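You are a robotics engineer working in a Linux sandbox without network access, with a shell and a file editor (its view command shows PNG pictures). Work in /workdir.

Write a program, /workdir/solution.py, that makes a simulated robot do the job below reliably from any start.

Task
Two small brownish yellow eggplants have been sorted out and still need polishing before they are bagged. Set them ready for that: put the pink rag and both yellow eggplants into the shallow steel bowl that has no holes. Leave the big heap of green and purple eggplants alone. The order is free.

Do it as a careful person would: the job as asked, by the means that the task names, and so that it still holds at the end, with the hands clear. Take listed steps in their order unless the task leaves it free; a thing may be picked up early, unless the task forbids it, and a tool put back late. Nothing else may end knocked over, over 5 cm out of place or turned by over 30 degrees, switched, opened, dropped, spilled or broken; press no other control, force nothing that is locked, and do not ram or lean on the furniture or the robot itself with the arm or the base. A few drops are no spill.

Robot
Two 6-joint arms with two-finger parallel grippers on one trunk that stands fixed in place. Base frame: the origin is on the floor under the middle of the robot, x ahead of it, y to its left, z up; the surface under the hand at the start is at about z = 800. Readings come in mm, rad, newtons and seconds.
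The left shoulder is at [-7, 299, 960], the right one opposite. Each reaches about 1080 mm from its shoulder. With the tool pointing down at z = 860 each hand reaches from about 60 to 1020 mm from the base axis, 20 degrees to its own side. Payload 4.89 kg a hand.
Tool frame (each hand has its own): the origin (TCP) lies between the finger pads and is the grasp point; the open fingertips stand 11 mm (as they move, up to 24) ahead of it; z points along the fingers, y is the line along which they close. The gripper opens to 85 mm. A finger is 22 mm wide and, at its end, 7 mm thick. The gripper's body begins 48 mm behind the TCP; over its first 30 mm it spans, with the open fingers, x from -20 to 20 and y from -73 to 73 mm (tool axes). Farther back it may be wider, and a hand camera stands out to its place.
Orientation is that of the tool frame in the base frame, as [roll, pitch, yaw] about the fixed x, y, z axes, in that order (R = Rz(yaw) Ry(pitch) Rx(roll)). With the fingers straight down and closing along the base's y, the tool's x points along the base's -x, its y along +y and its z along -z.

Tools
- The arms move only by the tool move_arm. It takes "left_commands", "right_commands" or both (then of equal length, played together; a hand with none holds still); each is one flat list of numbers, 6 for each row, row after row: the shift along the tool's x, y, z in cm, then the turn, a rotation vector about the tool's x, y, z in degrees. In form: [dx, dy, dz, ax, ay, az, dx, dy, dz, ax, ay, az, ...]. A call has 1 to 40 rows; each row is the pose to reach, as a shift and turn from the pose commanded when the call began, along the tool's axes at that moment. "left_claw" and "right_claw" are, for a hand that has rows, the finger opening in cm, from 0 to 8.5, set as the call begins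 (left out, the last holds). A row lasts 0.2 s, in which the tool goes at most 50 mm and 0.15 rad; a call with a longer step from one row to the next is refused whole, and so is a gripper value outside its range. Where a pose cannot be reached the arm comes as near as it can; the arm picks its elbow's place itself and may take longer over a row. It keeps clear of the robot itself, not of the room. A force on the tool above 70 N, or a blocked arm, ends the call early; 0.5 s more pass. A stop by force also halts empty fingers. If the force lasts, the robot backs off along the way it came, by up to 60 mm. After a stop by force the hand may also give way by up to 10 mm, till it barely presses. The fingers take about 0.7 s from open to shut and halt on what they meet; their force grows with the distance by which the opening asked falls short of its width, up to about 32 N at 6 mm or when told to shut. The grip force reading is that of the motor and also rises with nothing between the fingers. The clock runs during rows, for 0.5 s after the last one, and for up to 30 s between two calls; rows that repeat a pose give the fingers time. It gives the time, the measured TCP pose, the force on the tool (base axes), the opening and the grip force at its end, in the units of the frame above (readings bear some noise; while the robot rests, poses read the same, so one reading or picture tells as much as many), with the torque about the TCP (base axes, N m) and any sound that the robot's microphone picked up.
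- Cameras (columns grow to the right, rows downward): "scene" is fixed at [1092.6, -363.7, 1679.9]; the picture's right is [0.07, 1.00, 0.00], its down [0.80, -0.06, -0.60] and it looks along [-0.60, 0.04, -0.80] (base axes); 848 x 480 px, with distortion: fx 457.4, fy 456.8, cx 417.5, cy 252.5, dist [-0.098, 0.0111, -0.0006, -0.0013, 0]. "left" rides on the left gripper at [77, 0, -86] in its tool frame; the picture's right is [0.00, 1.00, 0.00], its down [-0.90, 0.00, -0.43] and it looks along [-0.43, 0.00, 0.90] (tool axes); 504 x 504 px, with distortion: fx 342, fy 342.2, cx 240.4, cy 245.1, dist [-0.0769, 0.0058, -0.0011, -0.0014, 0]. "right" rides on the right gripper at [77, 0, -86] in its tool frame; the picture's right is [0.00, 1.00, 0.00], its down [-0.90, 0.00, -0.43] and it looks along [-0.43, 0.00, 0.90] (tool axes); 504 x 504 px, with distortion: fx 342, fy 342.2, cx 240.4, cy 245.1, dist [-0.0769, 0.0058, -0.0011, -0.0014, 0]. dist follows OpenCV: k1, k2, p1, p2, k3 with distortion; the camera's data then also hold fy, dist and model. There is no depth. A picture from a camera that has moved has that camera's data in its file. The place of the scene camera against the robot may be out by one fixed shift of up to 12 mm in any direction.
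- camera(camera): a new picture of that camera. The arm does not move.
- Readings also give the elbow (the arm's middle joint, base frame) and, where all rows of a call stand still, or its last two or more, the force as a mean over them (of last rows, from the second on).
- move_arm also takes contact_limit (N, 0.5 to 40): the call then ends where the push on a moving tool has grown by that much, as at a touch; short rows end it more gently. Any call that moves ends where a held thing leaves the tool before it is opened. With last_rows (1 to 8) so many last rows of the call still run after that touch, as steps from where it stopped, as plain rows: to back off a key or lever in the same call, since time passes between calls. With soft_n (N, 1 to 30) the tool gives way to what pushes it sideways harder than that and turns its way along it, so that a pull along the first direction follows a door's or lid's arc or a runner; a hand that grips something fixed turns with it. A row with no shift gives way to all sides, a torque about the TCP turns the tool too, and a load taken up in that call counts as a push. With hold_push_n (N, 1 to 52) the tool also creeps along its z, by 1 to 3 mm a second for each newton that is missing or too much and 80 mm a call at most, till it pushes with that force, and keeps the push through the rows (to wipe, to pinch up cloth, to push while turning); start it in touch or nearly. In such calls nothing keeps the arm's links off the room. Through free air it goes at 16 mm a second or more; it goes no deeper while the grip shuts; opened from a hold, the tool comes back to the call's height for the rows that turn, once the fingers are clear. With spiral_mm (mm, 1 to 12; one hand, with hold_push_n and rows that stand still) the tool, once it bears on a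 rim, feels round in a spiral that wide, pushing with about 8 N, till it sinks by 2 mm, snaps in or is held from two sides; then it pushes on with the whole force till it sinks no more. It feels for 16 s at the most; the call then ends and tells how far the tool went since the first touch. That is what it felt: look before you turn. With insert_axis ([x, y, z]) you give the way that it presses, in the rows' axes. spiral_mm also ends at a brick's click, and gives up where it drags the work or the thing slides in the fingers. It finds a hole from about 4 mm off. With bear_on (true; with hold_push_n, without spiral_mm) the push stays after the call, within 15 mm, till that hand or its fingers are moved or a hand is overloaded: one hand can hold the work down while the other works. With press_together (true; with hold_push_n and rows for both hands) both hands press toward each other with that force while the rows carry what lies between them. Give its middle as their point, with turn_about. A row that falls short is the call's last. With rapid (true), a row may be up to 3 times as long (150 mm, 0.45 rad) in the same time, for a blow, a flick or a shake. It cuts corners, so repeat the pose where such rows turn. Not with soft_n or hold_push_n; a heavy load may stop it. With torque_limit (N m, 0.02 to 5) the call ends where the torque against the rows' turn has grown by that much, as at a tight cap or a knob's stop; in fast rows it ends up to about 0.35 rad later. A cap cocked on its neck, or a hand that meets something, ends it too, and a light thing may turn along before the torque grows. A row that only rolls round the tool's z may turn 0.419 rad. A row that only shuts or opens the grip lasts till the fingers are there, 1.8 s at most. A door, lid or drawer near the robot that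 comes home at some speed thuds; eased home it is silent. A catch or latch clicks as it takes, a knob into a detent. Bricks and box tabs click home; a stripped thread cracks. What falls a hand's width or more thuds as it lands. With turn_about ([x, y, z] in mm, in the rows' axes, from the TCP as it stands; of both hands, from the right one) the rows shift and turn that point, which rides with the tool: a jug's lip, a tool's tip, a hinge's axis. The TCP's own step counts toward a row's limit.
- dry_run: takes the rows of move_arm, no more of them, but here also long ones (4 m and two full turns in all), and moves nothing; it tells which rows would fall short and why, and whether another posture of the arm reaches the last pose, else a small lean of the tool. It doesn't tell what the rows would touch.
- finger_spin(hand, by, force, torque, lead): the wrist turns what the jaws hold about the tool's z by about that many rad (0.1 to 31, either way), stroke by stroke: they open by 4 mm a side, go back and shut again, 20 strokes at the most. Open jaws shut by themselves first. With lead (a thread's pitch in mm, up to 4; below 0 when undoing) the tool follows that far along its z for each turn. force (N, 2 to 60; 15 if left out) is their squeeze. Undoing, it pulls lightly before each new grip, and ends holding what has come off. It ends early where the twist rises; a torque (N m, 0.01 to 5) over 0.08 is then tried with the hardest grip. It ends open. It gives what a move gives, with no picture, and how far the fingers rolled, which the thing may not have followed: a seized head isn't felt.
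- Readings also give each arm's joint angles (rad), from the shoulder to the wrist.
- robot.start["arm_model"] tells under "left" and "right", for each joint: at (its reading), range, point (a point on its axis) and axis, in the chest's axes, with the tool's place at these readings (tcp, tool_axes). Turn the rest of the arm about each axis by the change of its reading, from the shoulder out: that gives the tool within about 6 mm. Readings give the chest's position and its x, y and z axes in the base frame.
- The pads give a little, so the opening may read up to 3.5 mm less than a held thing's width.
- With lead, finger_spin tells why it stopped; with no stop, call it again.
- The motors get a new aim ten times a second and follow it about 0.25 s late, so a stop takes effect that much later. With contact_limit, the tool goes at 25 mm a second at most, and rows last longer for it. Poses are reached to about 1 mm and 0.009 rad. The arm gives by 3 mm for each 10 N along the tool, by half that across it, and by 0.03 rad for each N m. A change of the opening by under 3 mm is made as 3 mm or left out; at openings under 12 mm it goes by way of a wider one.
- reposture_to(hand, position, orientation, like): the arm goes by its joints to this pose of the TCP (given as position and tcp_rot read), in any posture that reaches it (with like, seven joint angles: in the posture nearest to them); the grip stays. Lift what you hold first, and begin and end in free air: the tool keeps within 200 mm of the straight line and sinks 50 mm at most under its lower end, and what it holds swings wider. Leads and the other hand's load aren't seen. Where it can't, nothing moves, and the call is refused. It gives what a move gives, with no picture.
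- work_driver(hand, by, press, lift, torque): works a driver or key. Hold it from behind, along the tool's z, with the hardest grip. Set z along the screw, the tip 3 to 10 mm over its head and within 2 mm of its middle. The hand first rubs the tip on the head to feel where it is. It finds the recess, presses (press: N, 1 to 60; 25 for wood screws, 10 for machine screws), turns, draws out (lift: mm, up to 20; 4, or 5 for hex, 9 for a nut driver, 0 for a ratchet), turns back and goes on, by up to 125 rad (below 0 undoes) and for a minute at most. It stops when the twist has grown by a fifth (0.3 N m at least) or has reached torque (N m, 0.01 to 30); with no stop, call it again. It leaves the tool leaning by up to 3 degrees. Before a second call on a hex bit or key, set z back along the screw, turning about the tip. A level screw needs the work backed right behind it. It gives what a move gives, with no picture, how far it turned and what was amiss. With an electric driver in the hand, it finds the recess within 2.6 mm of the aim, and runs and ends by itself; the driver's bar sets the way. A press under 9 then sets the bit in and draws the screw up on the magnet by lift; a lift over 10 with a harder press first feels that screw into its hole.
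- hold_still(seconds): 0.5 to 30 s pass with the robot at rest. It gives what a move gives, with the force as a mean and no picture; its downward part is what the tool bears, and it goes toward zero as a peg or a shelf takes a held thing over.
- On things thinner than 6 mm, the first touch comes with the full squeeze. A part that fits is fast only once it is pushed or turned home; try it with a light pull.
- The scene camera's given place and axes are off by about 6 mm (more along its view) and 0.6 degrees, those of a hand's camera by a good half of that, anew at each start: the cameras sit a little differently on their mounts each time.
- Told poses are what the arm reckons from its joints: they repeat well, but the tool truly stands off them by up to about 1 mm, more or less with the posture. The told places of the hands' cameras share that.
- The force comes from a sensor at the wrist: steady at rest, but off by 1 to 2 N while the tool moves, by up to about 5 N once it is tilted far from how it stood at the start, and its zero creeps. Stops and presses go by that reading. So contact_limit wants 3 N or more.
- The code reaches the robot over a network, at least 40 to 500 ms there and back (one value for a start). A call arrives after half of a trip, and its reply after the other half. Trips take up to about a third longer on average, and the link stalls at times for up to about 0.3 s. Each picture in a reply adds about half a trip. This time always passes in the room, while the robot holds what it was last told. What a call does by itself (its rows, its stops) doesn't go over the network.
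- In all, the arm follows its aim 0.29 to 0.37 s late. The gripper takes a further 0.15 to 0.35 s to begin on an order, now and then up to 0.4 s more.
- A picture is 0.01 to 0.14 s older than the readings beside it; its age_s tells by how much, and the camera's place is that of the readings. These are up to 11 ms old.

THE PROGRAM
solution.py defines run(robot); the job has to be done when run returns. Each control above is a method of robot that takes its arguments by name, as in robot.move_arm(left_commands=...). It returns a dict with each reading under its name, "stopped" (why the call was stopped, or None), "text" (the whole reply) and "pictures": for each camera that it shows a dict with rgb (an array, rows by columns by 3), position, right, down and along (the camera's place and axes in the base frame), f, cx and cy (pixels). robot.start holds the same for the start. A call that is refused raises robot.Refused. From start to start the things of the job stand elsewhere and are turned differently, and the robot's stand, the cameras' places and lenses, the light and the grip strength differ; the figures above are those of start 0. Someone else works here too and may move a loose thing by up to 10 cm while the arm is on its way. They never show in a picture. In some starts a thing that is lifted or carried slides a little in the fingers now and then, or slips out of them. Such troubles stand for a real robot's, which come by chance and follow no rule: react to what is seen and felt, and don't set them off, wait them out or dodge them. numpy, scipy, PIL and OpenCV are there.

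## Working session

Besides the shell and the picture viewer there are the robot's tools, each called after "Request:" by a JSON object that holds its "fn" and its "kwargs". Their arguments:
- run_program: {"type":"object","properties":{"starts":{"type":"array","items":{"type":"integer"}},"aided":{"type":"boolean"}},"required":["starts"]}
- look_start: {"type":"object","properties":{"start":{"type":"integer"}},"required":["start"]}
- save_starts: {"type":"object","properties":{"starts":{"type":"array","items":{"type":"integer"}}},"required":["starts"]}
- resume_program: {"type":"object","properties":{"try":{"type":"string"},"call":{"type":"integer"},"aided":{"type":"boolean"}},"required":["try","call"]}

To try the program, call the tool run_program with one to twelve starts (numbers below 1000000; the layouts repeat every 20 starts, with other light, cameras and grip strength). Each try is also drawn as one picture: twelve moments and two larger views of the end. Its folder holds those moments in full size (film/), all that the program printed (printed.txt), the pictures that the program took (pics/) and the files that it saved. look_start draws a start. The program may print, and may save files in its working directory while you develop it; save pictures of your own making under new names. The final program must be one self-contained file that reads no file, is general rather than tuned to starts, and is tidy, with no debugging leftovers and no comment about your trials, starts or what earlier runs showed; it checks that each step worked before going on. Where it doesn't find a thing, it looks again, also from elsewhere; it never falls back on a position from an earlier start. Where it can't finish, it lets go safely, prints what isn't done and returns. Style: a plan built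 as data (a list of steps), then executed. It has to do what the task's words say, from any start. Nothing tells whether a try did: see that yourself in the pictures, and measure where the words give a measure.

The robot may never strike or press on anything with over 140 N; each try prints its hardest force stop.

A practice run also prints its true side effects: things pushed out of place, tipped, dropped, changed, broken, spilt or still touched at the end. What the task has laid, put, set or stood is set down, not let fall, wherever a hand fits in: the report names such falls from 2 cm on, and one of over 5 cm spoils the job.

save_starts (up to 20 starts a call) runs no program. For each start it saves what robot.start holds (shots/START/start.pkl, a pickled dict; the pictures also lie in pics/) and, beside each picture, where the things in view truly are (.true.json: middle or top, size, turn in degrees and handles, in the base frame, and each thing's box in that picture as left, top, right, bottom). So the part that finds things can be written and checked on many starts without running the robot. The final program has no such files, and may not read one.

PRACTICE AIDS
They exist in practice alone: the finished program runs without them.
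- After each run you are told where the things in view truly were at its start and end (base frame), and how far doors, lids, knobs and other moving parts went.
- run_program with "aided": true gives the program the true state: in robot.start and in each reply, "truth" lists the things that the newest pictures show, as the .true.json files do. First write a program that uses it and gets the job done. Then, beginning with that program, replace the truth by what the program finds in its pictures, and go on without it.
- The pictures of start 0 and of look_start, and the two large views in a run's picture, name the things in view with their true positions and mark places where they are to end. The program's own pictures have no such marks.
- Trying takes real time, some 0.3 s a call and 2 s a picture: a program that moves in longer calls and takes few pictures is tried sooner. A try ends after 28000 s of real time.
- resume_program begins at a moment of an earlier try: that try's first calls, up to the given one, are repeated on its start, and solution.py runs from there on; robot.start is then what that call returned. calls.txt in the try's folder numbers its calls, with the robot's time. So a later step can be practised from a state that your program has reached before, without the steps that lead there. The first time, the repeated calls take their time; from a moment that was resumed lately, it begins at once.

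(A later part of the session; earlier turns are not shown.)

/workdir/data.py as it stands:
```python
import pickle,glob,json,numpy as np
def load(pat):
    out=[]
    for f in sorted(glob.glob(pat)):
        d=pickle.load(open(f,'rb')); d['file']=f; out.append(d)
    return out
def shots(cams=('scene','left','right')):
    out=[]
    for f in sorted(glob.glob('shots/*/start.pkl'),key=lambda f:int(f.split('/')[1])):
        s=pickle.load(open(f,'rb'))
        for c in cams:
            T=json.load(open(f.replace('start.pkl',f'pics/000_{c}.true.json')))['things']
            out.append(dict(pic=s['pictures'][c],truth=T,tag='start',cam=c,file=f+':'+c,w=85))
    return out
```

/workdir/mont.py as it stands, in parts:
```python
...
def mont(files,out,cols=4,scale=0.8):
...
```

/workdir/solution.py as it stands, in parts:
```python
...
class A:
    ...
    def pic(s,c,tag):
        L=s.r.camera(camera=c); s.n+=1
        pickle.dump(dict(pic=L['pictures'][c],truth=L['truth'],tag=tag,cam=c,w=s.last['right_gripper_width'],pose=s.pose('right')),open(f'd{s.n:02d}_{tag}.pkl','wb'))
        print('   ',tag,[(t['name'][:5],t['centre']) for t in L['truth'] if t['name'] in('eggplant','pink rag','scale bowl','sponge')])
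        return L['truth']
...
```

View /workdir/v/a.png

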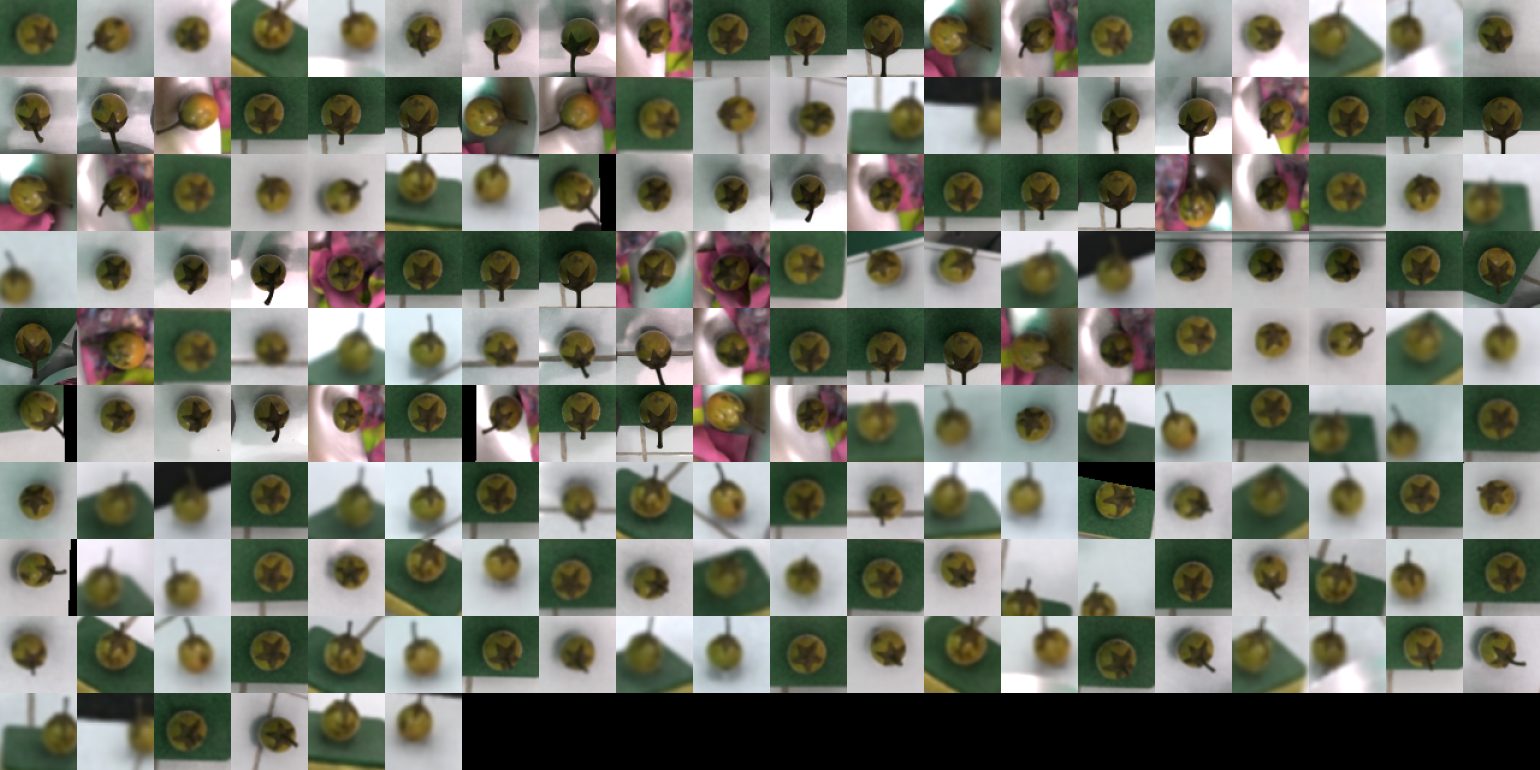

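```bash
cd /workdir; cat > vis.py <<'E'
from functools import cached_property

import cv2
import numpy as np

TABLE_Z = 800.0
EGG_R = 16.0
BOWL_R = 96.0
RIM_Z = TABLE_Z + 43.0
COUNTER = (150.0, 1120.0, -900.0, 330.0)


def ramp(x, lo, hi):
    """0 at lo, 1 at hi, linear in between."""
    return np.clip((x - lo) / (hi - lo), 0.0, 1.0)


def heading(angle):
    return np.stack([np.cos(angle), np.sin(angle)], -1)


def apart(a, b):
    """Level distance between points."""
    return np.linalg.norm(np.asarray(a)[..., :2] - np.asarray(b)[..., :2], axis=-1)


def grid(area, z, step):
    """Points of a level grid over (x from, x to, y from, y to)."""
    x, y = np.meshgrid(np.arange(area[0], area[1] + 1e-6, step),
                       np.arange(area[2], area[3] + 1e-6, step), indexing="ij")
    return np.stack([x, y, np.full_like(x, z)], -1)


def around(point, reach):
    return point[0] - reach, point[0] + reach, point[1] - reach, point[1] + reach


def disc(radius):
    return cv2.getStructuringElement(cv2.MORPH_ELLIPSE, (2 * radius + 1,) * 2)


class View:
    """One picture, white-balanced on the tiles, with its camera model and colour maps."""

    def __init__(self, pic):
        self.origin = np.array(pic["position"], float)
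        self.axes = np.array([pic["right"], pic["down"], pic["along"]], float)
        self.focal = np.array([pic["f"], pic.get("fy", pic["f"])], float)
        self.centre = np.array([pic["cx"], pic["cy"]], float)
        self.dist = np.array(pic.get("dist", [0.0] * 5), float)
        rgb = cv2.GaussianBlur(np.asarray(pic["rgb"], np.float32), (0, 0), 0.8)
        top, low = rgb.max(2), rgb.min(2)
        pale = (low > 0.65 * top) & (top > 70) & (top < 245)
        white = np.median(rgb[pale], axis=0) if pale.sum() > 500 else 170.0
        self.rgb = (rgb / white).astype(np.float32)
        red, green, blue = np.moveaxis(self.rgb, 2, 0)
        total = red + green + blue + 0.03
        self.light = total / 3
        self.red_green = (red - green) / total
        self.green_blue = (green - blue) / total

    @cached_property
    def yellow(self):
        """How much each pixel looks like brownish yellow skin."""
        depth = self.green_blue + np.minimum(self.red_green, 0)
        return (ramp(depth, 0.035, 0.095) * ramp(self.red_green, -0.10, -0.05)
                * ramp(self.red_green, 0.22, 0.16) * ramp(self.light, 0.85, 0.6))

    @cached_property
    def green(self):
        """How much each pixel looks like the leaf green of the heap."""
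        return (ramp(self.red_green, -0.02, -0.05)
                * ramp(self.green_blue + 0.8 * self.red_green, 0.04, 0.09))

    @cached_property
    def pink(self):
        return (ramp(self.red_green, 0.10, 0.17) * ramp(self.green_blue, -0.015, -0.045)
                * ramp(self.light, 0.08, 0.14))

    @cached_property
    def clutter(self):
        """How much each pixel differs from bare tile."""
        colour = np.abs(self.red_green) + np.abs(self.green_blue)
        return np.maximum(ramp(colour, 0.10, 0.16), ramp(self.light, 0.36, 0.26))

    def project(self, points):
        """Pixels of base-frame points; those outside the lens's field come out far off."""
        q = (np.asarray(points, float) - self.origin) @ self.axes.T
        depth = np.maximum(q[..., 2], 1e-3)
        x, y = q[..., 0] / depth, q[..., 1] / depth
        k1, k2, p1, p2, k3 = self.dist
        r2 = np.minimum(x * x + y * y, 2.0)
        gain = 1 + r2 * (k1 + r2 * (k2 + r2 * k3))
        u = x * gain + 2 * p1 * x * y + p2 * (r2 + 2 * x * x)
        v = y * gain + 2 * p2 * x * y + p1 * (r2 + 2 * y * y)
        pixels = np.stack([u, v], -1) * self.focal + self.centre
        return np.where((r2 < 2.0)[..., None], pixels, -1e4)

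    def sample(self, image, points):
        """Values of a picture-sized map at base-frame points, NaN outside the picture."""
        pixels = self.project(points)
        flat = pixels.reshape(-1, 2).astype(np.float32)
        rows = np.pad(flat, ((0, -len(flat) % 1024), (0, 0))).reshape(-1, 1024, 2)
        values = cv2.remap(image, rows, None, cv2.INTER_LINEAR,
                           borderMode=cv2.BORDER_CONSTANT, borderValue=(np.nan,) * 4)
        channels = image.shape[2:]
        return values.reshape((-1,) + channels)[:len(flat)].reshape(pixels.shape[:-1] + channels)

    def rings(self, image, centres, radii, count):
        """Samples on circles that face the camera, shaped (centres, radii, count)."""
        ray = centres - self.origin
        ray /= np.linalg.norm(ray, axis=-1, keepdims=True)
        across = np.cross(ray, self.axes[1])
        across /= np.linalg.norm(across, axis=-1, keepdims=True)
        spokes = heading(np.arange(count) * 2 * np.pi / count) @ np.stack([across, np.cross(ray, across)], 1)
        return self.sample(image, centres[:, None, None] + np.array(radii)[:, None, None] * spokes[:, None])

    def slide(self, point, z):
        """The point at height z on the line of sight through the given point."""
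        return self.origin + (point - self.origin) * (z - self.origin[2]) / (point[2] - self.origin[2])


def ball_score(view, centres):
    """Near 1 where a yellow disc of an eggplant's size is ringed by something else."""
    inside = np.nan_to_num(view.rings(view.yellow, centres, EGG_R * np.array([0.4, 0.75]), 12))
    outside = np.nan_to_num(view.rings(view.yellow, centres, EGG_R * np.array([1.35]), 16), nan=0.5)
    return inside.mean((1, 2)) - outside.mean((1, 2))


def fit_ball(view, guess):
    """Fit a ball's outline; its apparent size gives the height. Returns (centre, sharpness)."""
    best, sharpness = np.array(guess, float), 0.0
    for reach, step, rise, band in ((9, 3, 12, 0.22), (3, 1, 4, 0.12), (1, 0.5, 1.5, 0.08)):
        heights = np.clip(best[2] + rise * np.arange(-3, 4), TABLE_Z + EGG_R - 12, TABLE_Z + 75)
        centres = np.concatenate([grid(around(view.slide(best, z), reach), z, step).reshape(-1, 3)
                                  for z in heights])
        values = view.rings(view.yellow, centres, EGG_R * np.array([1 - band, 1 + band]), 40)
        contrast = np.nan_to_num(values[:, 0] - values[:, 1]).mean(1)
        best = centres[contrast.argmax()]
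        sharpness = max(sharpness, contrast.max())
    return best, sharpness


def in_heap(view, centre):
    green = view.rings(view.green, centre[None], np.arange(24.0, 100.0, 6.0), 48)
    return np.nansum(green) > 0.07 * np.isfinite(green).sum()


def find_eggplants(view, area=COUNTER, least=0.5):
    """Yellow eggplants that lie apart from the heap, as (centre, score), the best first."""
    seeds = []
    for z in (TABLE_Z + EGG_R, TABLE_Z + 3 * EGG_R):
        points = grid(area, z, 3.0).reshape(-1, 3)
        seeds.append(points[np.nan_to_num(view.sample(cv2.blur(view.yellow, (7, 7)), points)) > 0.25])
    seeds = np.concatenate(seeds)
    if not len(seeds):
        return []
    scores = ball_score(view, seeds)
    pixels = view.project(seeds)
    found = []
    while scores.max() > 0.8 * least:
        k = scores.argmax()
        centre, sharpness = fit_ball(view, seeds[k])
        score = min(float(ball_score(view, centre[None])[0]), 1.0)
        size = view.focal[0] * EGG_R / np.linalg.norm(centre - view.origin)
        scores[np.linalg.norm(pixels - pixels[k], axis=1) < 1.5 * size] = 0
        if score > least and not in_heap(view, centre):
            found.append((centre, score, sharpness))
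    return sorted(found, key=lambda f: -f[1])


def find_bowl(view, area=COUNTER):
    """The best circle of the bowl's size at the height of its rim, as (centre, share of the rim seen)."""
    step, count = 2.0, 90
    margin = int(BOWL_R / step) + 2
    points = grid(np.array(area) + margin * step * np.array([-1, 1, -1, 1]), RIM_Z, step)
    flat = np.log(view.sample(view.rgb, points) + 0.1)
    gx, gy = (np.nan_to_num(np.gradient(flat, axis=k)) for k in (0, 1))
    strongest = (gx ** 2 + gy ** 2).argmax(2)[..., None]
    gx, gy = (np.take_along_axis(g, strongest, 2)[..., 0] for g in (gx, gy))
    strength = ramp(np.hypot(gx, gy), 0.015, 0.06)
    normal = np.arctan2(gy, gx)
    rows, cols = (n - 2 * margin for n in strength.shape)
    votes = np.zeros((rows, cols), np.float32)
    for angle in np.arange(count // 2) * 2 * np.pi / count:
        edge = (strength * ramp(np.abs(np.cos(normal - angle)), 0.96, 0.99)).astype(np.float32)
        edge = 0.5 * (edge + cv2.dilate(edge, disc(1)))
        for side in (1, -1):
            i, j = margin + np.round(side * BOWL_R / step * heading(angle)).astype(int)
            votes += edge[i:i + rows, j:j + cols] / count
    votes = cv2.GaussianBlur(votes, (0, 0), 0.8)
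    i, j = np.unravel_index(votes.argmax(), votes.shape)
    return points[margin + i, margin + j], float(votes[i, j])
E
cat > t1.py <<'E'
from data import *; from vis import *; import time,collections,sys
D=load('runs/003_start*/d*.pkl')+shots()
E=collections.defaultdict(list); B=collections.defaultdict(list)
t0=time.time()
for d in D:
    v=View(d['pic']); tag=d['tag']+'/'+d['cam']
    T=[np.array(t['centre'])-[0,0,11] for t in d['truth'] if t['name']=='eggplant' and t['centre'][0]<700]
    F=find_eggplants(v)
    for c,s,sh in F:
        e=[apart(v.slide(c,t[2]),t) for t in T]
        if e and min(e)<(40 if d['cam']=='scene' else 18):
            t=T[int(np.argmin(e))]; E[tag].append([s,sh,*(c-t),min(e)])
        else: print('FP',d['file'][5:],c.round(),round(s,2),round(sh,2))
    if d['tag'] in('survey','egghigh','egglow','eggat','eggin'):
      for t in T:
        u=v.project(t)
        if (u>20).all() and u[0]<484 and u[1]<300 and not any(apart(v.slide(c,t[2]),t)<18 for c,_,_ in F): print('miss',d['file'][5:],t,u.round())
    b,s=find_bowl(v)
    tb=[t['centre'] for t in d['truth'] if t['name']=='scale bowl']
    if tb and apart(b,tb[0])<(45 if d['cam']=='scene' else 15): B[tag].append([s,apart(b,tb[0])])
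    else: B['wrong '+d['cam']].append([s,0]); 
    if d['tag'] in('ragover','eggover','ragin','eggin') and not(tb and apart(b,tb[0])<(45 if d['cam']=='scene' else 15)): print('bowl miss',d['file'],s)
print((time.time()-t0)/len(D))
np.set_printoptions(suppress=True,linewidth=200)
for k,A in E.items(): print(k,len(A),np.percentile(A,[0,50,100],axis=0).T.round(2).tolist())
for k,A in B.items(): print('bowl',k,len(A),np.percentile(A,[0,10,50,100],axis=0).T.round(2).tolist())
E
python t1.py
```

```text
FP 003_start16/d01_survey.pkl [1008.  328.  806.] 0.76 0.57
FP 003_start16/d01_survey.pkl [954.   4. 820.] 0.71 0.68
FP 003_start16/d01_survey.pkl [732.  38. 845.] 0.53 0.48
FP 003_start16/d01_survey.pkl [691. 180. 836.] 0.51 0.5
FP 003_start16/d01_survey.pkl [679. 166. 858.] 0.5 0.42
FP 003_start16/d02_survey.pkl [ 716. -711.  875.] 0.74 0.61
FP 003_start16/d02_survey.pkl [780. -90. 820.] 0.59 0.51
FP 003_start16/d02_survey.pkl [ 741. -914.  807.] 0.57 0.58
FP 003_start16/d02_survey.pkl [1009.  -44.  808.] 0.53 0.64
FP 003_start16/d03_scene.pkl [ 983. -284.  864.] 0.85 0.95
FP 003_start16/d03_scene.pkl [ 752. -812.  875.] 0.51 0.45
FP 003_start16/d04_raghigh.pkl [ 972. -325.  844.] 0.87 0.92
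FP 003_start16/d05_raglow.pkl [1000. -301.  804.] 0.84 0.8
FP 003_start16/d06_ragheld.pkl [ 971. -328.  844.] 0.75 0.85
FP 003_start16/d06_ragheld.pkl [ 964. -528.  808.] 0.58 0.47
FP 003_start16/d06_ragheld.pkl [1009. -487.  840.] 0.5 0.5
FP 003_start16/d07_ragover.pkl [ 983. -284.  864.] 0.81 0.95
FP 003_start16/d07_ragover.pkl [ 723. -913.  808.] 0.61 0.47
FP 003_start16/d07_ragover.pkl [ 617. -355.  868.] 0.53 0.52
FP 003_start16/d09_ragin.pkl [ 686. -346.  806.] 0.55 0.55
FP 003_start16/d09_ragin.pkl [1031. -315.  804.] 0.53 0.54
FP 003_start16/d10_egghigh.pkl [ 614. -358.  819.] 0.51 0.49
FP 003_start16/d14_eggin.pkl [ 995. -316.  824.] 0.54 0.52
FP 003_start16/d15_egghigh.pkl [921. 327. 832.] 0.63 0.52
FP 003_start16/d16_egglow.pkl [635.   3. 860.] 0.72 0.68
FP 003_start16/d16_egglow.pkl [613.  79. 875.] 0.63 0.45
FP 003_start16/d16_egglow.pkl [650.  37. 849.] 0.52 0.5
FP 003_start16/d16_egglow.pkl [653.  37. 848.] 0.51 0.5
FP 003_start16/d19_eggin.pkl [1012. -319.  816.] 0.68 0.71
FP 003_start16/d19_eggin.pkl [ 688. -352.  804.] 0.61 0.5
FP 003_start16/d19_eggin.pkl [801. -94. 804.] 0.52 0.51
FP 003_start16/d20_end.pkl [ 983. -284.  864.] 0.8 0.95
FP 003_start16/d20_end.pkl [ 742. -848.  852.] 0.55 0.45
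FP 003_start17/d02_survey.pkl [988. -77. 819.] 0.71 0.62
FP 003_start17/d04_raghigh.pkl [1029. -374.  832.] 0.83 0.89
FP 003_start17/d05_raglow.pkl [1051. -356.  804.] 0.83 0.65
FP 003_start17/d06_ragheld.pkl [1025. -378.  836.] 0.75 0.81
FP 003_start17/d10_egghigh.pkl [ 760. -152.  858.] 0.57 0.6
FP 003_start17/d15_egghigh.pkl [923. 238. 858.] 0.62 0.52
FP 003_start17/d15_egghigh.pkl [990. 278. 805.] 0.52 0.45
FP 003_start17/d16_egglow.pkl [702. -52. 848.] 0.75 0.72
FP 003_start17/d16_egglow.pkl [662.  26. 875.] 0.66 0.62
FP 003_start17/d16_egglow.pkl [703. -22. 848.] 0.54 0.49
FP 003_start17/d16_egglow.pkl [827. 191. 804.] 0.54 0.38
FP 003_start17/d16_egglow.pkl [726.  -4. 832.] 0.51 0.49
FP 003_start18/d01_survey.pkl [680. 174. 875.] 0.65 0.57
FP 003_start18/d01_survey.pkl [970.  13. 806.] 0.57 0.53
FP 003_start18/d01_survey.pkl [738.  51. 848.] 0.51 0.47
FP 003_start18/d02_survey.pkl [ 722. -693.  875.] 0.58 0.52
FP 003_start18/d02_survey.pkl [ 708. -845.  870.] 0.58 0.55
FP 003_start18/d03_scene.pkl [495.   8. 806.] 0.53 0.4
FP 003_start18/d04_raghigh.pkl [ 982. -318.  836.] 0.9 0.92
FP 003_start18/d05_raglow.pkl [1008. -295.  804.] 0.83 0.7
FP 003_start18/d06_ragheld.pkl [ 969. -527.  805.] 0.5 0.41
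FP 003_start18/d07_ragover.pkl [495.   8. 806.] 0.54 0.42
FP 003_start18/d09_ragin.pkl [1042. -307.  804.] 0.65 0.75
FP 003_start18/d09_ragin.pkl [ 672. -387.  804.] 0.58 0.52
FP 003_start18/d16_egglow.pkl [627.   5. 868.] 0.65 0.55
FP 003_start18/d19_eggin.pkl [ 647. -375.  807.] 0.61 0.63
FP 003_start18/d19_eggin.pkl [1034. -312.  808.] 0.6 0.6
FP 003_start18/d20_end.pkl [495.   8. 806.] 0.54 0.41
FP 003_start19/d01_survey.pkl [ 973. -553.  804.] 0.63 0.43
FP 003_start19/d01_survey.pkl [630. 124. 875.] 0.6 0.55
FP 003_start19/d01_survey.pkl [ 955. -367.  804.] 0.52 0.48
FP 003_start19/d02_survey.pkl [ 674. -812.  848.] 0.7 0.64
FP 003_start19/d02_survey.pkl [ 902. -122.  858.] 0.63 0.61
FP 003_start19/d02_survey.pkl [ 668. -810.  858.] 0.61 0.44
FP 003_start19/d02_survey.pkl [978. -66. 821.] 0.51 0.46
FP 003_start19/d02_survey.pkl [991. -56. 812.] 0.5 0.47
FP 003_start19/d03_scene.pkl [434. -67. 807.] 0.55 0.46
FP 003_start19/d03_scene.pkl [431.   1. 804.] 0.51 0.45
FP 003_start19/d03_scene.pkl [646. -64. 806.] 0.51 0.44
FP 003_start19/d03_scene.pkl [432. -50. 804.] 0.51 0.38
FP 003_start19/d04_raghigh.pkl [ 945. -361.  808.] 0.89 0.92
FP 003_start19/d04_raghigh.pkl [ 997. -310.  840.] 0.54 0.47
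FP 003_start19/d05_raglow.pkl [ 992. -528.  804.] 0.89 0.88
FP 003_start19/d05_raglow.pkl [1004. -490.  815.] 0.85 0.87
FP 003_start19/d05_raglow.pkl [ 950. -356.  804.] 0.52 0.49
FP 003_start19/d06_ragheld.pkl [ 928. -376.  837.] 0.77 0.86
FP 003_start19/d07_ragover.pkl [442. -68. 814.] 0.57 0.46
FP 003_start19/d07_ragover.pkl [434. -51. 806.] 0.51 0.38
FP 003_start19/d07_ragover.pkl [646. -64. 806.] 0.5 0.44
FP 003_start19/d09_ragin.pkl [ 992. -535.  804.] 0.71 0.69
FP 003_start19/d09_ragin.pkl [878. -48. 856.] 0.63 0.58
FP 003_start19/d10_egghigh.pkl [722.  53. 804.] 0.6 0.52
FP 003_start19/d14_eggin.pkl [ 851. -109.  875.] 0.6 0.3
FP 003_start19/d14_eggin.pkl [ 611. -115.  875.] 0.58 0.44
FP 003_start19/d14_eggin.pkl [871. -99. 856.] 0.56 0.5
FP 003_start19/d14_eggin.pkl [ 923. -507.  844.] 0.51 0.42
FP 003_start19/d14_eggin.pkl [943. -63. 804.] 0.51 0.46
FP 003_start19/d15_egghigh.pkl [762. 215. 874.] 0.66 0.54
FP 003_start19/d15_egghigh.pkl [859. 276. 804.] 0.55 0.49
FP 003_start19/d16_egglow.pkl [622.  56. 832.] 0.81 0.8
FP 003_start19/d16_egglow.pkl [656. -17. 804.] 0.6 0.57
FP 003_start19/d16_egglow.pkl [711. 183. 820.] 0.59 0.5
FP 003_start19/d16_egglow.pkl [662.  -6. 804.] 0.55 0.45
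FP 003_start19/d16_egglow.pkl [663.  60. 804.] 0.53 0.4
FP 003_start19/d16_egglow.pkl [657. -56. 806.] 0.5 0.48
FP 003_start19/d18_eggover.pkl [770. -86. 804.] 0.6 0.4
FP 003_start19/d19_eggin.pkl [852. -28. 866.] 0.65 0.66
FP 003_start19/d19_eggin.pkl [638. -97. 875.] 0.62 0.6
FP 003_start19/d19_eggin.pkl [ 601. -253.  804.] 0.6 0.46
FP 003_start19/d19_eggin.pkl [1018. -500.  804.] 0.59 0.55
FP 003_start19/d19_eggin.pkl [922.  -0. 840.] 0.54 0.41
FP 003_start19/d19_eggin.pkl [ 471. -203.  804.] 0.54 0.42
FP 003_start19/d20_end.pkl [442. -68. 814.] 0.55 0.46
FP 003_start19/d20_end.pkl [432. -50. 804.] 0.51 0.39
FP 003_start19/d20_end.pkl [646. -63. 804.] 0.5 0.44
FP 003_start2/d01_survey.pkl [ 891. -347.  865.] 0.64 0.68
FP 003_start2/d01_survey.pkl [659.  23. 804.] 0.53 0.45
FP 003_start2/d01_survey.pkl [946. -63. 804.] 0.51 0.45
FP 003_start2/d02_survey.pkl [ 895. -382.  858.] 0.84 0.81
FP 003_start2/d02_survey.pkl [ 667. -798.  866.] 0.69 0.64
FP 003_start2/d02_survey.pkl [ 668. -807.  864.] 0.59 0.42
FP 003_start2/d02_survey.pkl [ 749. -152.  806.] 0.53 0.54
FP 003_start2/d03_scene.pkl [723. -70. 808.] 0.52 0.36
FP 003_start2/d03_scene.pkl [719. -76. 807.] 0.5 0.39
FP 003_start2/d05_raglow.pkl [ 957. -350.  804.] 0.74 0.62
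FP 003_start2/d07_ragover.pkl [713. -75. 804.] 0.5 0.39
FP 003_start2/d08_ragover.pkl [ 687. -147.  852.] 0.54 0.53
FP 003_start2/d14_eggin.pkl [ 911. -162.  816.] 0.58 0.56
FP 003_start2/d14_eggin.pkl [ 717. -126.  836.] 0.54 0.52
FP 003_start2/d15_egghigh.pkl [931. 306. 804.] 0.72 0.52
FP 003_start2/d16_egglow.pkl [583. -47. 860.] 0.72 0.69
FP 003_start2/d19_eggin.pkl [ 444. -297.  808.] 0.71 0.54
FP 003_start2/d19_eggin.pkl [946. -80. 804.] 0.67 0.52
FP 003_start2/d19_eggin.pkl [ 620. -101.  852.] 0.55 0.43
FP 003_start2/d20_end.pkl [ 532. -444.  807.] 0.77 0.65
FP 003_start2/d20_end.pkl [ 519. -458.  804.] 0.63 0.5
FP 003_start2/d20_end.pkl [914. 171. 875.] 0.5 0.35
FP 003_start3/d01_survey.pkl [938. 258. 806.] 0.64 0.54
FP 003_start3/d01_survey.pkl [885.  -4. 820.] 0.61 0.56
FP 003_start3/d01_survey.pkl [623. -27. 875.] 0.51 0.49
FP 003_start3/d02_survey.pkl [ 944. -314.  806.] 0.59 0.58
FP 003_start3/d02_survey.pkl [ 661. -823.  860.] 0.56 0.54
FP 003_start3/d02_survey.pkl [ 666. -680.  875.] 0.51 0.46
FP 003_start3/d03_scene.pkl [ 696. -890.  806.] 0.54 0.46
FP 003_start3/d07_ragover.pkl [ 947. -320.  828.] 0.95 0.98
FP 003_start3/d07_ragover.pkl [ 699. -913.  817.] 0.5 0.42
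FP 003_start3/d08_ragover.pkl [608. -37. 858.] 0.66 0.65
FP 003_start3/d09_ragin.pkl [604. -39. 875.] 0.63 0.61
FP 003_start3/d09_ragin.pkl [1009. -447.  804.] 0.57 0.47
FP 003_start3/d09_ragin.pkl [671.  81. 875.] 0.55 0.43
FP 003_start3/d09_ragin.pkl [842.  38. 820.] 0.52 0.52
FP 003_start3/d10_egghigh.pkl [ 620. -652.  850.] 0.57 0.58
bowl miss runs/003_start3/d13_eggover.pkl 0.25187477469444275
FP 003_start3/d14_eggin.pkl [ 930. -453.  835.] 0.71 0.62
FP 003_start3/d14_eggin.pkl [874.   9. 804.] 0.65 0.56
FP 003_start3/d15_egghigh.pkl [752. 246. 850.] 0.67 0.64
FP 003_start3/d15_egghigh.pkl [592.  97. 869.] 0.55 0.45
FP 003_start3/d18_eggover.pkl [751.  16. 804.] 0.67 0.53
FP 003_start3/d18_eggover.pkl [756.  17. 804.] 0.63 0.43
FP 003_start3/d19_eggin.pkl [741. 193. 866.] 0.66 0.46
FP 003_start3/d19_eggin.pkl [678.  -5. 807.] 0.65 0.64
FP 003_start3/d19_eggin.pkl [683. -12. 870.] 0.64 0.61
FP 003_start3/d19_eggin.pkl [868.  -9. 804.] 0.6 0.45
FP 003_start3/d19_eggin.pkl [657.  45. 804.] 0.55 0.5
FP 003_start3/d19_eggin.pkl [907. -48. 808.] 0.54 0.51
FP 003_start3/d19_eggin.pkl [685. -50. 874.] 0.54 0.53
FP 003_start3/d19_eggin.pkl [804.  -8. 806.] 0.5 0.4
FP 003_start3/d20_end.pkl [ 947. -321.  830.] 0.96 0.99
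FP 003_start3/d20_end.pkl [627. -34. 804.] 0.72 0.64
FP 003_start3/d20_end.pkl [599. -94. 807.] 0.67 0.44
FP 003_start3/d20_end.pkl [ 696. -916.  812.] 0.51 0.42
FP 003_start4/d01_survey.pkl [802. 270. 804.] 0.65 0.55
FP 003_start4/d01_survey.pkl [726. 183. 875.] 0.62 0.5
FP 003_start4/d01_survey.pkl [723. 180. 875.] 0.6 0.49
FP 003_start4/d01_survey.pkl [762.  52. 804.] 0.55 0.51
FP 003_start4/d01_survey.pkl [751. 213. 808.] 0.51 0.45
FP 003_start4/d02_survey.pkl [ 758. -138.  875.] 0.61 0.45
FP 003_start4/d02_survey.pkl [ 758. -869.  804.] 0.5 0.41
FP 003_start4/d05_raglow.pkl [1014. -346.  804.] 0.69 0.66
FP 003_start4/d07_ragover.pkl [481. -73. 818.] 0.52 0.47
FP 003_start4/d07_ragover.pkl [ 809. -154.  812.] 0.5 0.35
FP 003_start4/d09_ragin.pkl [724. -36. 804.] 0.65 0.57
FP 003_start4/d10_egghigh.pkl [ 722. -736.  858.] 0.58 0.61
FP 003_start4/d10_egghigh.pkl [ 733. -774.  844.] 0.53 0.51
FP 003_start4/d10_egghigh.pkl [ 732. -783.  844.] 0.52 0.49
FP 003_start4/d14_eggin.pkl [ 908. -139.  804.] 0.52 0.37
FP 003_start4/d16_egglow.pkl [636. -44. 862.] 0.64 0.5
FP 003_start4/d19_eggin.pkl [914. -63. 807.] 0.65 0.37
FP 003_start4/d19_eggin.pkl [695. -29. 828.] 0.61 0.48
FP 003_start4/d20_end.pkl [ 807. -149.  807.] 0.52 0.36
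FP 003_start4/d20_end.pkl [476. -67. 812.] 0.5 0.46
FP 003_start7/d01_survey.pkl [672. 204. 872.] 0.65 0.52
FP 003_start7/d01_survey.pkl [677. 211. 864.] 0.64 0.59
FP 003_start7/d01_survey.pkl [646. 169. 812.] 0.63 0.58
FP 003_start7/d01_survey.pkl [681.  37. 804.] 0.53 0.39
FP 003_start7/d01_survey.pkl [629. 143. 870.] 0.53 0.46
FP 003_start7/d02_survey.pkl [733. -90. 804.] 0.74 0.55
FP 003_start7/d02_survey.pkl [ 688. -840.  808.] 0.63 0.49
FP 003_start7/d02_survey.pkl [891. -96. 832.] 0.63 0.62
FP 003_start7/d03_scene.pkl [996.  59. 806.] 0.63 0.52
FP 003_start7/d03_scene.pkl [1009.  163.  808.] 0.51 0.37
FP 003_start7/d04_raghigh.pkl [ 935. -357.  804.] 0.86 0.9
FP 003_start7/d04_raghigh.pkl [1009. -284.  804.] 0.53 0.53
FP 003_start7/d05_raglow.pkl [ 981. -523.  804.] 0.94 0.88
FP 003_start7/d05_raglow.pkl [1005. -485.  806.] 0.66 0.62
FP 003_start7/d06_ragheld.pkl [ 915. -376.  840.] 0.79 0.83
FP 003_start7/d06_ragheld.pkl [ 977. -520.  804.] 0.62 0.54
FP 003_start7/d06_ragheld.pkl [ 956. -340.  862.] 0.54 0.52
FP 003_start7/d06_ragheld.pkl [ 907. -570.  804.] 0.52 0.39
FP 003_start7/d07_ragover.pkl [996.  59. 806.] 0.61 0.52
FP 003_start7/d07_ragover.pkl [1009.  163.  808.] 0.51 0.37
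FP 003_start7/d08_ragover.pkl [604. -93. 875.] 0.56 0.56
FP 003_start7/d14_eggin.pkl [1012. -491.  804.] 0.78 0.69
FP 003_start7/d14_eggin.pkl [851. -33. 875.] 0.69 0.59
FP 003_start7/d14_eggin.pkl [698. -64. 820.] 0.62 0.65
FP 003_start7/d14_eggin.pkl [942.  15. 804.] 0.57 0.53
FP 003_start7/d15_egghigh.pkl [676.  89. 871.] 0.58 0.5
FP 003_start7/d15_egghigh.pkl [828. 279. 804.] 0.54 0.51
FP 003_start7/d15_egghigh.pkl [742. 220. 875.] 0.52 0.42
FP 003_start7/d15_egghigh.pkl [766. 236. 848.] 0.52 0.51
FP 003_start7/d15_egghigh.pkl [757. 218. 875.] 0.5 0.4
FP 003_start7/d16_egglow.pkl [643.  69. 808.] 0.69 0.65
FP 003_start7/d16_egglow.pkl [681. 177. 820.] 0.6 0.51
FP 003_start7/d16_egglow.pkl [697. 188. 804.] 0.56 0.48
FP 003_start7/d18_eggover.pkl [648.  20. 804.] 0.66 0.5
FP 003_start7/d18_eggover.pkl [637.  10. 807.] 0.62 0.34
FP 003_start7/d19_eggin.pkl [ 881. -334.  856.] 0.58 0.62
FP 003_start7/d19_eggin.pkl [749. -87. 875.] 0.54 0.45
FP 003_start7/d20_end.pkl [996.  59. 804.] 0.63 0.53
FP 003_start7/d20_end.pkl [ 585. -229.  807.] 0.54 0.36
FP 003_start7/d20_end.pkl [1009.  163.  808.] 0.53 0.39
FP /0/start.pkl:scene [968. 145. 868.] 0.51 0.46
FP /0/start.pkl:scene [973. 104. 867.] 0.5 0.41
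FP /0/start.pkl:left [730.  92. 870.] 0.56 0.48
FP /0/start.pkl:left [1031. -240.  857.] 0.56 0.7
FP /0/start.pkl:left [1122.  167.  812.] 0.54 0.46
FP /0/start.pkl:left [1073.  116.  819.] 0.5 0.48
FP /0/start.pkl:right [ 821. -214.  875.] 0.64 0.6
FP /0/start.pkl:right [ 885. -172.  870.] 0.61 0.45
FP /1/start.pkl:scene [450. -21. 804.] 0.56 0.49
FP /1/start.pkl:scene [709. -32. 832.] 0.5 0.4
FP /1/start.pkl:left [677. 244. 875.] 0.6 0.45
FP /1/start.pkl:left [1070.  160.  835.] 0.59 0.54
FP /1/start.pkl:left [714. 274. 836.] 0.51 0.5
FP /1/start.pkl:left [608.  -5. 874.] 0.51 0.48
FP /1/start.pkl:right [ 664. -721.  866.] 0.59 0.55
FP /2/start.pkl:scene [715. -69. 804.] 0.52 0.38
FP /2/start.pkl:scene [695. -77. 812.] 0.52 0.37
FP /2/start.pkl:left [930. 196. 856.] 0.65 0.57
FP /2/start.pkl:left [618. 122. 872.] 0.62 0.46
FP /2/start.pkl:left [703. 202. 875.] 0.6 0.51
FP /2/start.pkl:left [ 958. -189.  875.] 0.6 0.81
FP /2/start.pkl:left [722. 218. 858.] 0.56 0.48
FP /2/start.pkl:right [ 641. -709.  875.] 0.56 0.57
FP /2/start.pkl:right [ 654. -748.  858.] 0.54 0.49
FP /3/start.pkl:scene [ 699. -913.  817.] 0.51 0.43
FP /3/start.pkl:left [ 986. -186.  874.] 0.76 0.64
FP /3/start.pkl:left [ 942. -129.  875.] 0.64 0.83
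FP /3/start.pkl:left [834. 220. 844.] 0.54 0.52
FP /3/start.pkl:left [823. 214. 858.] 0.53 0.46
FP /3/start.pkl:left [997. 237. 871.] 0.51 0.45
FP /3/start.pkl:left [660. 149. 858.] 0.51 0.51
FP /3/start.pkl:right [ 872. -339.  859.] 0.79 0.82
FP /3/start.pkl:right [ 980. -346.  804.] 0.57 0.59
FP /3/start.pkl:right [ 692. -669.  852.] 0.54 0.42
FP /4/start.pkl:scene [ 807. -147.  804.] 0.54 0.35
FP /4/start.pkl:scene [472. -62. 808.] 0.51 0.45
FP /4/start.pkl:left [797. 150. 862.] 0.6 0.56
FP /4/start.pkl:left [721. 110. 868.] 0.56 0.52
FP /4/start.pkl:left [654.  87. 875.] 0.56 0.54
FP /4/start.pkl:left [1019.  159.  868.] 0.55 0.49
FP /4/start.pkl:right [ 812. -117.  804.] 0.54 0.55
FP /5/start.pkl:left [608.  84. 875.] 0.62 0.55
FP /5/start.pkl:left [ 949. -188.  875.] 0.62 0.85
FP /5/start.pkl:left [799. 157. 858.] 0.59 0.49
FP /5/start.pkl:left [1122.  136.  820.] 0.58 0.48
FP /5/start.pkl:left [729. 125. 814.] 0.57 0.5
FP /5/start.pkl:left [793. 153. 872.] 0.52 0.44
FP /5/start.pkl:right [1014. -132.  834.] 0.54 0.57
FP /5/start.pkl:right [ 670. -761.  858.] 0.51 0.47
FP /5/start.pkl:right [ 671. -753.  858.] 0.51 0.48
FP /6/start.pkl:left [1093.  344.  832.] 0.81 0.78
FP /6/start.pkl:left [1029.   -2.  804.] 0.7 0.66
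FP /6/start.pkl:left [962.  -9. 825.] 0.51 0.48
FP /6/start.pkl:right [ 916. -496.  847.] 0.51 0.43
FP /7/start.pkl:scene [996.  59. 806.] 0.65 0.53
FP /7/start.pkl:scene [1009.  154.  818.] 0.51 0.38
FP /7/start.pkl:left [ 946. -187.  875.] 0.66 0.84
FP /7/start.pkl:left [736. 232. 804.] 0.61 0.51
FP /7/start.pkl:left [645. 153. 875.] 0.57 0.51
FP /7/start.pkl:left [928. 194. 806.] 0.56 0.4
FP /7/start.pkl:left [1001.  102.  874.] 0.56 0.48
FP /7/start.pkl:left [1059.  159.  874.] 0.5 0.41
FP /7/start.pkl:right [879. -76. 860.] 0.65 0.62
FP /7/start.pkl:right [ 670. -806.  832.] 0.59 0.55
FP /7/start.pkl:right [ 676. -804.  827.] 0.58 0.43
FP /8/start.pkl:scene [ 992. -423.  810.] 0.88 0.97
FP /8/start.pkl:scene [507. -62. 807.] 0.62 0.48
FP /8/start.pkl:scene [1027.  111.  804.] 0.53 0.48
FP /8/start.pkl:scene [1045.   23.  858.] 0.52 0.49
FP /8/start.pkl:left [1005.  149.  840.] 0.66 0.57
FP /8/start.pkl:left [1159. -267.  804.] 0.65 0.65
FP /8/start.pkl:left [955. 140. 858.] 0.52 0.44
FP /8/start.pkl:right [ 914. -433.  864.] 0.84 0.83
FP /8/start.pkl:right [ 718. -878.  836.] 0.59 0.54
FP /8/start.pkl:right [1037. -572.  804.] 0.52 0.45
FP /8/start.pkl:right [ 953. -368.  875.] 0.5 0.54
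FP /9/start.pkl:scene [ 981. -348.  852.] 0.86 0.77
FP /9/start.pkl:left [1070. -325.  804.] 0.7 0.61
FP /9/start.pkl:left [1023. -189.  860.] 0.56 0.8
FP /9/start.pkl:left [663. 112. 875.] 0.53 0.5
FP /9/start.pkl:left [775. 143. 870.] 0.52 0.48
FP /9/start.pkl:left [953. -79. 875.] 0.5 0.44
FP /9/start.pkl:right [1021. -363.  812.] 0.87 0.8
FP /9/start.pkl:right [1058. -390.  804.] 0.66 0.5
FP /9/start.pkl:right [ 697. -730.  870.] 0.61 0.61
FP /9/start.pkl:right [ 731. -893.  816.] 0.54 0.44
FP /9/start.pkl:right [ 757. -926.  804.] 0.52 0.36
FP /9/start.pkl:right [ 987. -575.  804.] 0.5 0.37
FP /10/start.pkl:scene [ 940. -323.  858.] 0.98 0.97
FP /10/start.pkl:scene [ 708. -891.  862.] 0.55 0.47
FP /10/start.pkl:scene [996.  95. 806.] 0.55 0.47
FP /10/start.pkl:scene [ 732. -890.  864.] 0.52 0.48
FP /10/start.pkl:left [ 950. -140.  875.] 0.58 0.85
FP /10/start.pkl:left [1032.  168.  866.] 0.56 0.48
FP /10/start.pkl:left [1073.  192.  836.] 0.52 0.29
FP /10/start.pkl:right [ 663. -724.  862.] 0.59 0.56
FP /10/start.pkl:right [ 663. -724.  862.] 0.59 0.53
FP /11/start.pkl:scene [542. -91. 868.] 1.0 0.99
FP /11/start.pkl:scene [ 536. -122.  804.] 0.51 0.42
FP /11/start.pkl:left [659.  46. 875.] 0.54 0.48
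FP /11/start.pkl:left [1034. -354.  831.] 0.51 0.43
FP /11/start.pkl:right [ 740. -879.  820.] 0.68 0.54
FP /11/start.pkl:right [ 927. -137.  860.] 0.65 0.63
FP /12/start.pkl:left [811. 159. 856.] 0.62 0.54
FP /12/start.pkl:left [719. 114. 868.] 0.61 0.59
FP /12/start.pkl:left [661. 108. 875.] 0.57 0.49
FP /12/start.pkl:left [1097.  128.  860.] 0.57 0.48
FP /12/start.pkl:left [1194.  147.  808.] 0.54 0.48
FP /12/start.pkl:right [1219.   85.  804.] 0.51 0.39
FP /13/start.pkl:scene [ 684. -967.  806.] 0.67 0.48
FP /13/start.pkl:left [1004.  138.  874.] 0.62 0.58
FP /13/start.pkl:left [679. 201. 804.] 0.57 0.42
FP /13/start.pkl:left [658. 172. 807.] 0.56 0.47
FP /13/start.pkl:left [844. 172. 844.] 0.53 0.5
FP /13/start.pkl:left [718. 120. 804.] 0.53 0.52
FP /13/start.pkl:left [870. 186. 804.] 0.52 0.45
FP /13/start.pkl:right [ 896. -134.  870.] 0.53 0.37
FP /13/start.pkl:right [ 667. -755.  875.] 0.52 0.46
FP /14/start.pkl:scene [ 996. -350.  832.] 0.83 0.82
FP /14/start.pkl:left [1060. -317.  804.] 0.74 0.59
FP /14/start.pkl:left [727.  67. 875.] 0.54 0.5
FP /14/start.pkl:left [903. -96. 836.] 0.52 0.53
FP /14/start.pkl:right [ 727. -789.  844.] 0.7 0.64
FP /14/start.pkl:right [ 715. -769.  858.] 0.5 0.49
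FP /15/start.pkl:scene [443.  -2. 808.] 0.59 0.44
FP /15/start.pkl:scene [976.  59. 844.] 0.58 0.47
FP /15/start.pkl:scene [957. 246. 875.] 0.51 0.41
FP /15/start.pkl:left [714. 217. 804.] 0.62 0.51
FP /15/start.pkl:left [876. 185. 820.] 0.55 0.5
FP /15/start.pkl:left [848. 170. 858.] 0.51 0.48
FP /15/start.pkl:right [ 745. -137.  804.] 0.61 0.59
FP /15/start.pkl:right [ 646. -854.  860.] 0.59 0.57
FP /16/start.pkl:scene [ 983. -284.  864.] 0.85 0.94
FP /16/start.pkl:scene [ 727. -901.  816.] 0.59 0.47
FP /16/start.pkl:left [737.  74. 875.] 0.56 0.53
FP /16/start.pkl:left [1029.   -9.  804.] 0.55 0.45
FP /16/start.pkl:left [825. 297. 856.] 0.52 0.46
FP /16/start.pkl:left [669.  58. 868.] 0.5 0.5
FP /16/start.pkl:right [ 718. -782.  844.] 0.61 0.61
FP /17/start.pkl:left [796.  99. 855.] 0.58 0.51
FP /17/start.pkl:right [ 774. -810.  832.] 0.61 0.61
FP /17/start.pkl:right [ 739. -773.  856.] 0.52 0.49
FP /18/start.pkl:scene [493.   8. 804.] 0.56 0.44
FP /18/start.pkl:left [1072.  277.  804.] 0.71 0.58
FP /18/start.pkl:left [689. 196. 844.] 0.66 0.59
FP /18/start.pkl:left [813. 298. 820.] 0.6 0.58
FP /18/start.pkl:left [710. 202. 804.] 0.58 0.4
FP /18/start.pkl:left [671.  95. 868.] 0.57 0.54
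FP /18/start.pkl:left [753. 111. 835.] 0.53 0.5
FP /18/start.pkl:left [763. 259. 804.] 0.52 0.5
FP /18/start.pkl:left [686. -11. 844.] 0.51 0.5
FP /18/start.pkl:left [792. 281. 808.] 0.51 0.49
FP /18/start.pkl:left [981. 219. 875.] 0.51 0.44
FP /18/start.pkl:left [757. 255. 804.] 0.51 0.47
FP /18/start.pkl:right [ 699. -713.  872.] 0.75 0.68
FP /18/start.pkl:right [ 771. -924.  808.] 0.7 0.62
FP /19/start.pkl:scene [442. -68. 814.] 0.55 0.46
FP /19/start.pkl:scene [431.   1. 804.] 0.52 0.44
FP /19/start.pkl:scene [432. -50. 804.] 0.5 0.39
FP /19/start.pkl:scene [682. -64. 807.] 0.5 0.45
FP /19/start.pkl:left [1009.  224.  804.] 0.61 0.58
FP /19/start.pkl:left [826. 262. 811.] 0.58 0.54
FP /19/start.pkl:left [917. 164. 875.] 0.51 0.47
FP /19/start.pkl:right [ 894. -380.  852.] 0.73 0.68
FP /19/start.pkl:right [ 661. -742.  858.] 0.66 0.6
FP /19/start.pkl:right [ 660. -752.  858.] 0.58 0.5
FP /19/start.pkl:right [ 930. -326.  858.] 0.57 0.47
FP /19/start.pkl:right [ 669. -793.  844.] 0.53 0.5
0.6463805794715881
survey/right 22 [[0.99, 1.0, 1.0], [0.91, 1.0, 1.0], [-9.65, -2.4, 7.1], [-13.14, -3.56, 13.24], [-12.0, -12.0, 27.0], [1.08, 5.34, 9.37]]
scene/scene 16 [[0.92, 1.0, 1.0], [0.88, 0.98, 1.0], [-29.0, 11.61, 64.99], [-38.25, -9.01, 38.22], [-13.0, 23.75, 40.5], [1.8, 13.51, 28.13]]
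ragover/scene 13 [[0.71, 1.0, 1.0], [0.65, 0.96, 1.0], [-24.68, 15.24, 45.2], [-38.75, -6.85, 35.19], [-12.0, 27.0, 39.0], [1.42, 14.51, 28.1]]
egghigh/right 19 [[0.86, 1.0, 1.0], [0.92, 1.0, 1.0], [-15.47, -2.91, 6.52], [-15.65, -0.03, 4.82], [-16.0, 3.0, 16.5], [0.53, 4.41, 12.6]]
egglow/right 16 [[0.85, 0.97, 1.0], [0.87, 0.98, 1.0], [-9.78, -0.89, 8.79], [-5.12, 0.0, 4.3], [-12.0, -3.25, 11.0], [1.42, 4.14, 11.07]]
eggat/right 16 [[0.76, 0.94, 0.98], [0.91, 0.97, 1.0], [-9.63, -1.18, 9.85], [-5.2, 0.33, 4.17], [-12.0, -3.0, 8.0], [0.35, 4.1, 13.11]]
eggover/right 23 [[0.67, 0.91, 1.0], [0.77, 0.91, 1.0], [-1.55, 4.96, 23.89], [-10.52, -0.31, 4.82], [-31.5, -10.0, 2.0], [0.31, 3.96, 12.92]]
eggin/right 25 [[0.55, 0.91, 1.0], [0.49, 0.9, 1.0], [-14.24, 0.81, 9.2], [-13.88, 0.97, 15.85], [-18.0, -10.0, 32.0], [2.16, 6.23, 14.6]]
end/scene 16 [[0.74, 0.91, 1.0], [0.57, 0.84, 0.97], [-25.81, -9.09, 47.47], [-28.26, -7.26, 22.13], [-18.0, -2.25, 45.5], [4.22, 11.3, 30.34]]
ragin/right 2 [[0.84, 0.92, 1.0], [0.8, 0.9, 1.0], [-1.71, 5.62, 12.95], [-9.06, -6.51, -3.95], [-12.0, -7.75, -3.5], [2.95, 4.74, 6.52]]
start/scene 39 [[0.92, 1.0, 1.0], [0.86, 0.98, 1.0], [-29.0, 10.18, 84.2], [-38.75, -9.9, 40.76], [-12.0, 8.5, 52.5], [1.8, 11.02, 39.5]]
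start/left 21 [[0.65, 1.0, 1.0], [0.68, 1.0, 1.0], [-14.53, -5.06, 0.74], [-8.78, -3.12, 8.01], [-12.0, 20.5, 27.0], [0.49, 4.57, 12.86]]
start/right 16 [[0.99, 1.0, 1.0], [0.89, 1.0, 1.0], [-4.74, 0.84, 10.79], [-9.33, 1.8, 16.13], [-12.0, -12.0, -12.0], [0.49, 5.39, 8.54]]
bowl survey/right 16 [[0.41, 0.52, 0.76, 0.85], [2.24, 2.53, 5.05, 11.05]]
bowl scene/scene 8 [[0.65, 0.65, 0.69, 0.79], [5.83, 6.45, 11.74, 22.09]]
bowl wrong right 73 [[0.17, 0.21, 0.28, 0.71], [0.0, 0.0, 0.0, 0.0]]
bowl ragover/scene 8 [[0.55, 0.61, 0.69, 0.74], [3.16, 7.4, 11.72, 22.09]]
bowl ragover/right 8 [[0.44, 0.5, 0.57, 0.67], [1.0, 1.29, 4.18, 9.9]]
bowl ragin/right 8 [[0.64, 0.68, 0.76, 0.8], [1.0, 1.29, 4.3, 9.49]]
bowl egghigh/right 7 [[0.37, 0.42, 0.62, 0.74], [2.24, 2.79, 7.07, 8.54]]
bowl egglow/right 2 [[0.3, 0.3, 0.31, 0.31], [5.83, 5.86, 5.96, 6.08]]
bowl eggover/right 15 [[0.29, 0.31, 0.4, 0.47], [1.0, 1.74, 4.0, 9.22]]
bowl eggin/right 16 [[0.61, 0.63, 0.73, 0.79], [1.0, 1.83, 4.12, 10.3]]
bowl end/scene 8 [[0.66, 0.66, 0.69, 0.86], [5.83, 6.01, 10.85, 24.08]]
bowl start/scene 19 [[0.59, 0.64, 0.72, 0.87], [2.83, 3.93, 11.4, 43.05]]
bowl wrong left 8 [[0.27, 0.27, 0.33, 0.4], [0.0, 0.0, 0.0, 0.0]]
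bowl start/right 11 [[0.36, 0.45, 0.7, 0.86], [1.0, 1.41, 4.0, 6.71]]
bowl start/left 12 [[0.33, 0.33, 0.49, 0.83], [2.24, 2.31, 3.86, 10.3]]
bowl wrong scene 1 [[0.5, 0.5, 0.5, 0.5], [0.0, 0.0, 0.0, 0.0]]
```

```bash
cd /workdir; python - <<'E'
from data import *; from vis import *; from mont import mont
np.set_printoptions(suppress=True,linewidth=200)
for s in (2,3,4,7,16,17,18,19):
    out=[]
    for d in load(f'runs/003_start{s}/d*_egg[hla]*.pkl'):
        v=View(d['pic']); p,R=d['pose']
        T=[np.array(t['centre'])-[0,0,11] for t in d['truth'] if t['name']=='eggplant']
        t=min(T,key=lambda t:apart(t,p))
        c,sh=fit_ball(v,t)
        out.append((R.T@(v.slide(c,t[2])-t))[:2].round().astype(int).tolist())
    print(s,out,(R.T@(v.origin-p)).round(),(R.T@v.axes[2]).round(2))
ims=[]
for s in (16,19,7,4):
    d=load(f'runs/003_start{s}/d04*.pkl')[0]; v=View(d['pic'])
    ims.append(np.clip(v.rgb[:,:,::-1]*190,0,255).astype(np.uint8))
for s in (16,19,7,4):
    d=load(f'runs/003_start{s}/d04*.pkl')[0]; v=View(d['pic'])
    ims.append((np.dstack([v.pink,v.green,v.yellow])*255).astype(np.uint8))
mont(ims,'v/a.png',4,0.7)
E
```

```text
2 [[-3, -1], [-4, -1], [-4, -1], [-1, 0], [-1, 0], [-2, 1]] [ 78.   0. -86.] [-0.43 -0.    0.9 ]
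3 [[4, -4], [4, -4], [4, -4], [4, -2], [2, -4], [4, -4]] [ 77.  -2. -85.] [-0.43  0.    0.9 ]
4 [[-2, 0], [-3, 0], [-4, 0], [-5, 2], [-6, 1], [-6, 1]] [ 76.   0. -86.] [-0.43 -0.    0.9 ]
7 [[7, 1], [9, 1], [11, 2], [10, 3], [10, 3], [12, 4]] [ 80.   1. -84.] [-0.43  0.    0.9 ]
16 [[4, 0], [2, 2], [1, 2], [4, -3], [3, -3], [3, -2]] [ 78.   0. -85.] [-0.43 -0.    0.9 ]
17 [[3, -5], [3, -5], [2, -5], [2, -4], [1, -4], [1, -4]] [ 77.  -1. -86.] [-0.43  0.    0.9 ]
18 [[-1, 4], [-1, 4], [-2, 4], [-1, 2], [-1, 1], [-2, 1]] [ 77.  -1. -86.] [-0.43  0.    0.9 ]
19 [[-1, 0], [-2, 0], [0, 0], [1, 1], [1, 1], [3, 2]] [ 76.  -1. -85.] [-0.43  0.    0.9 ]
```

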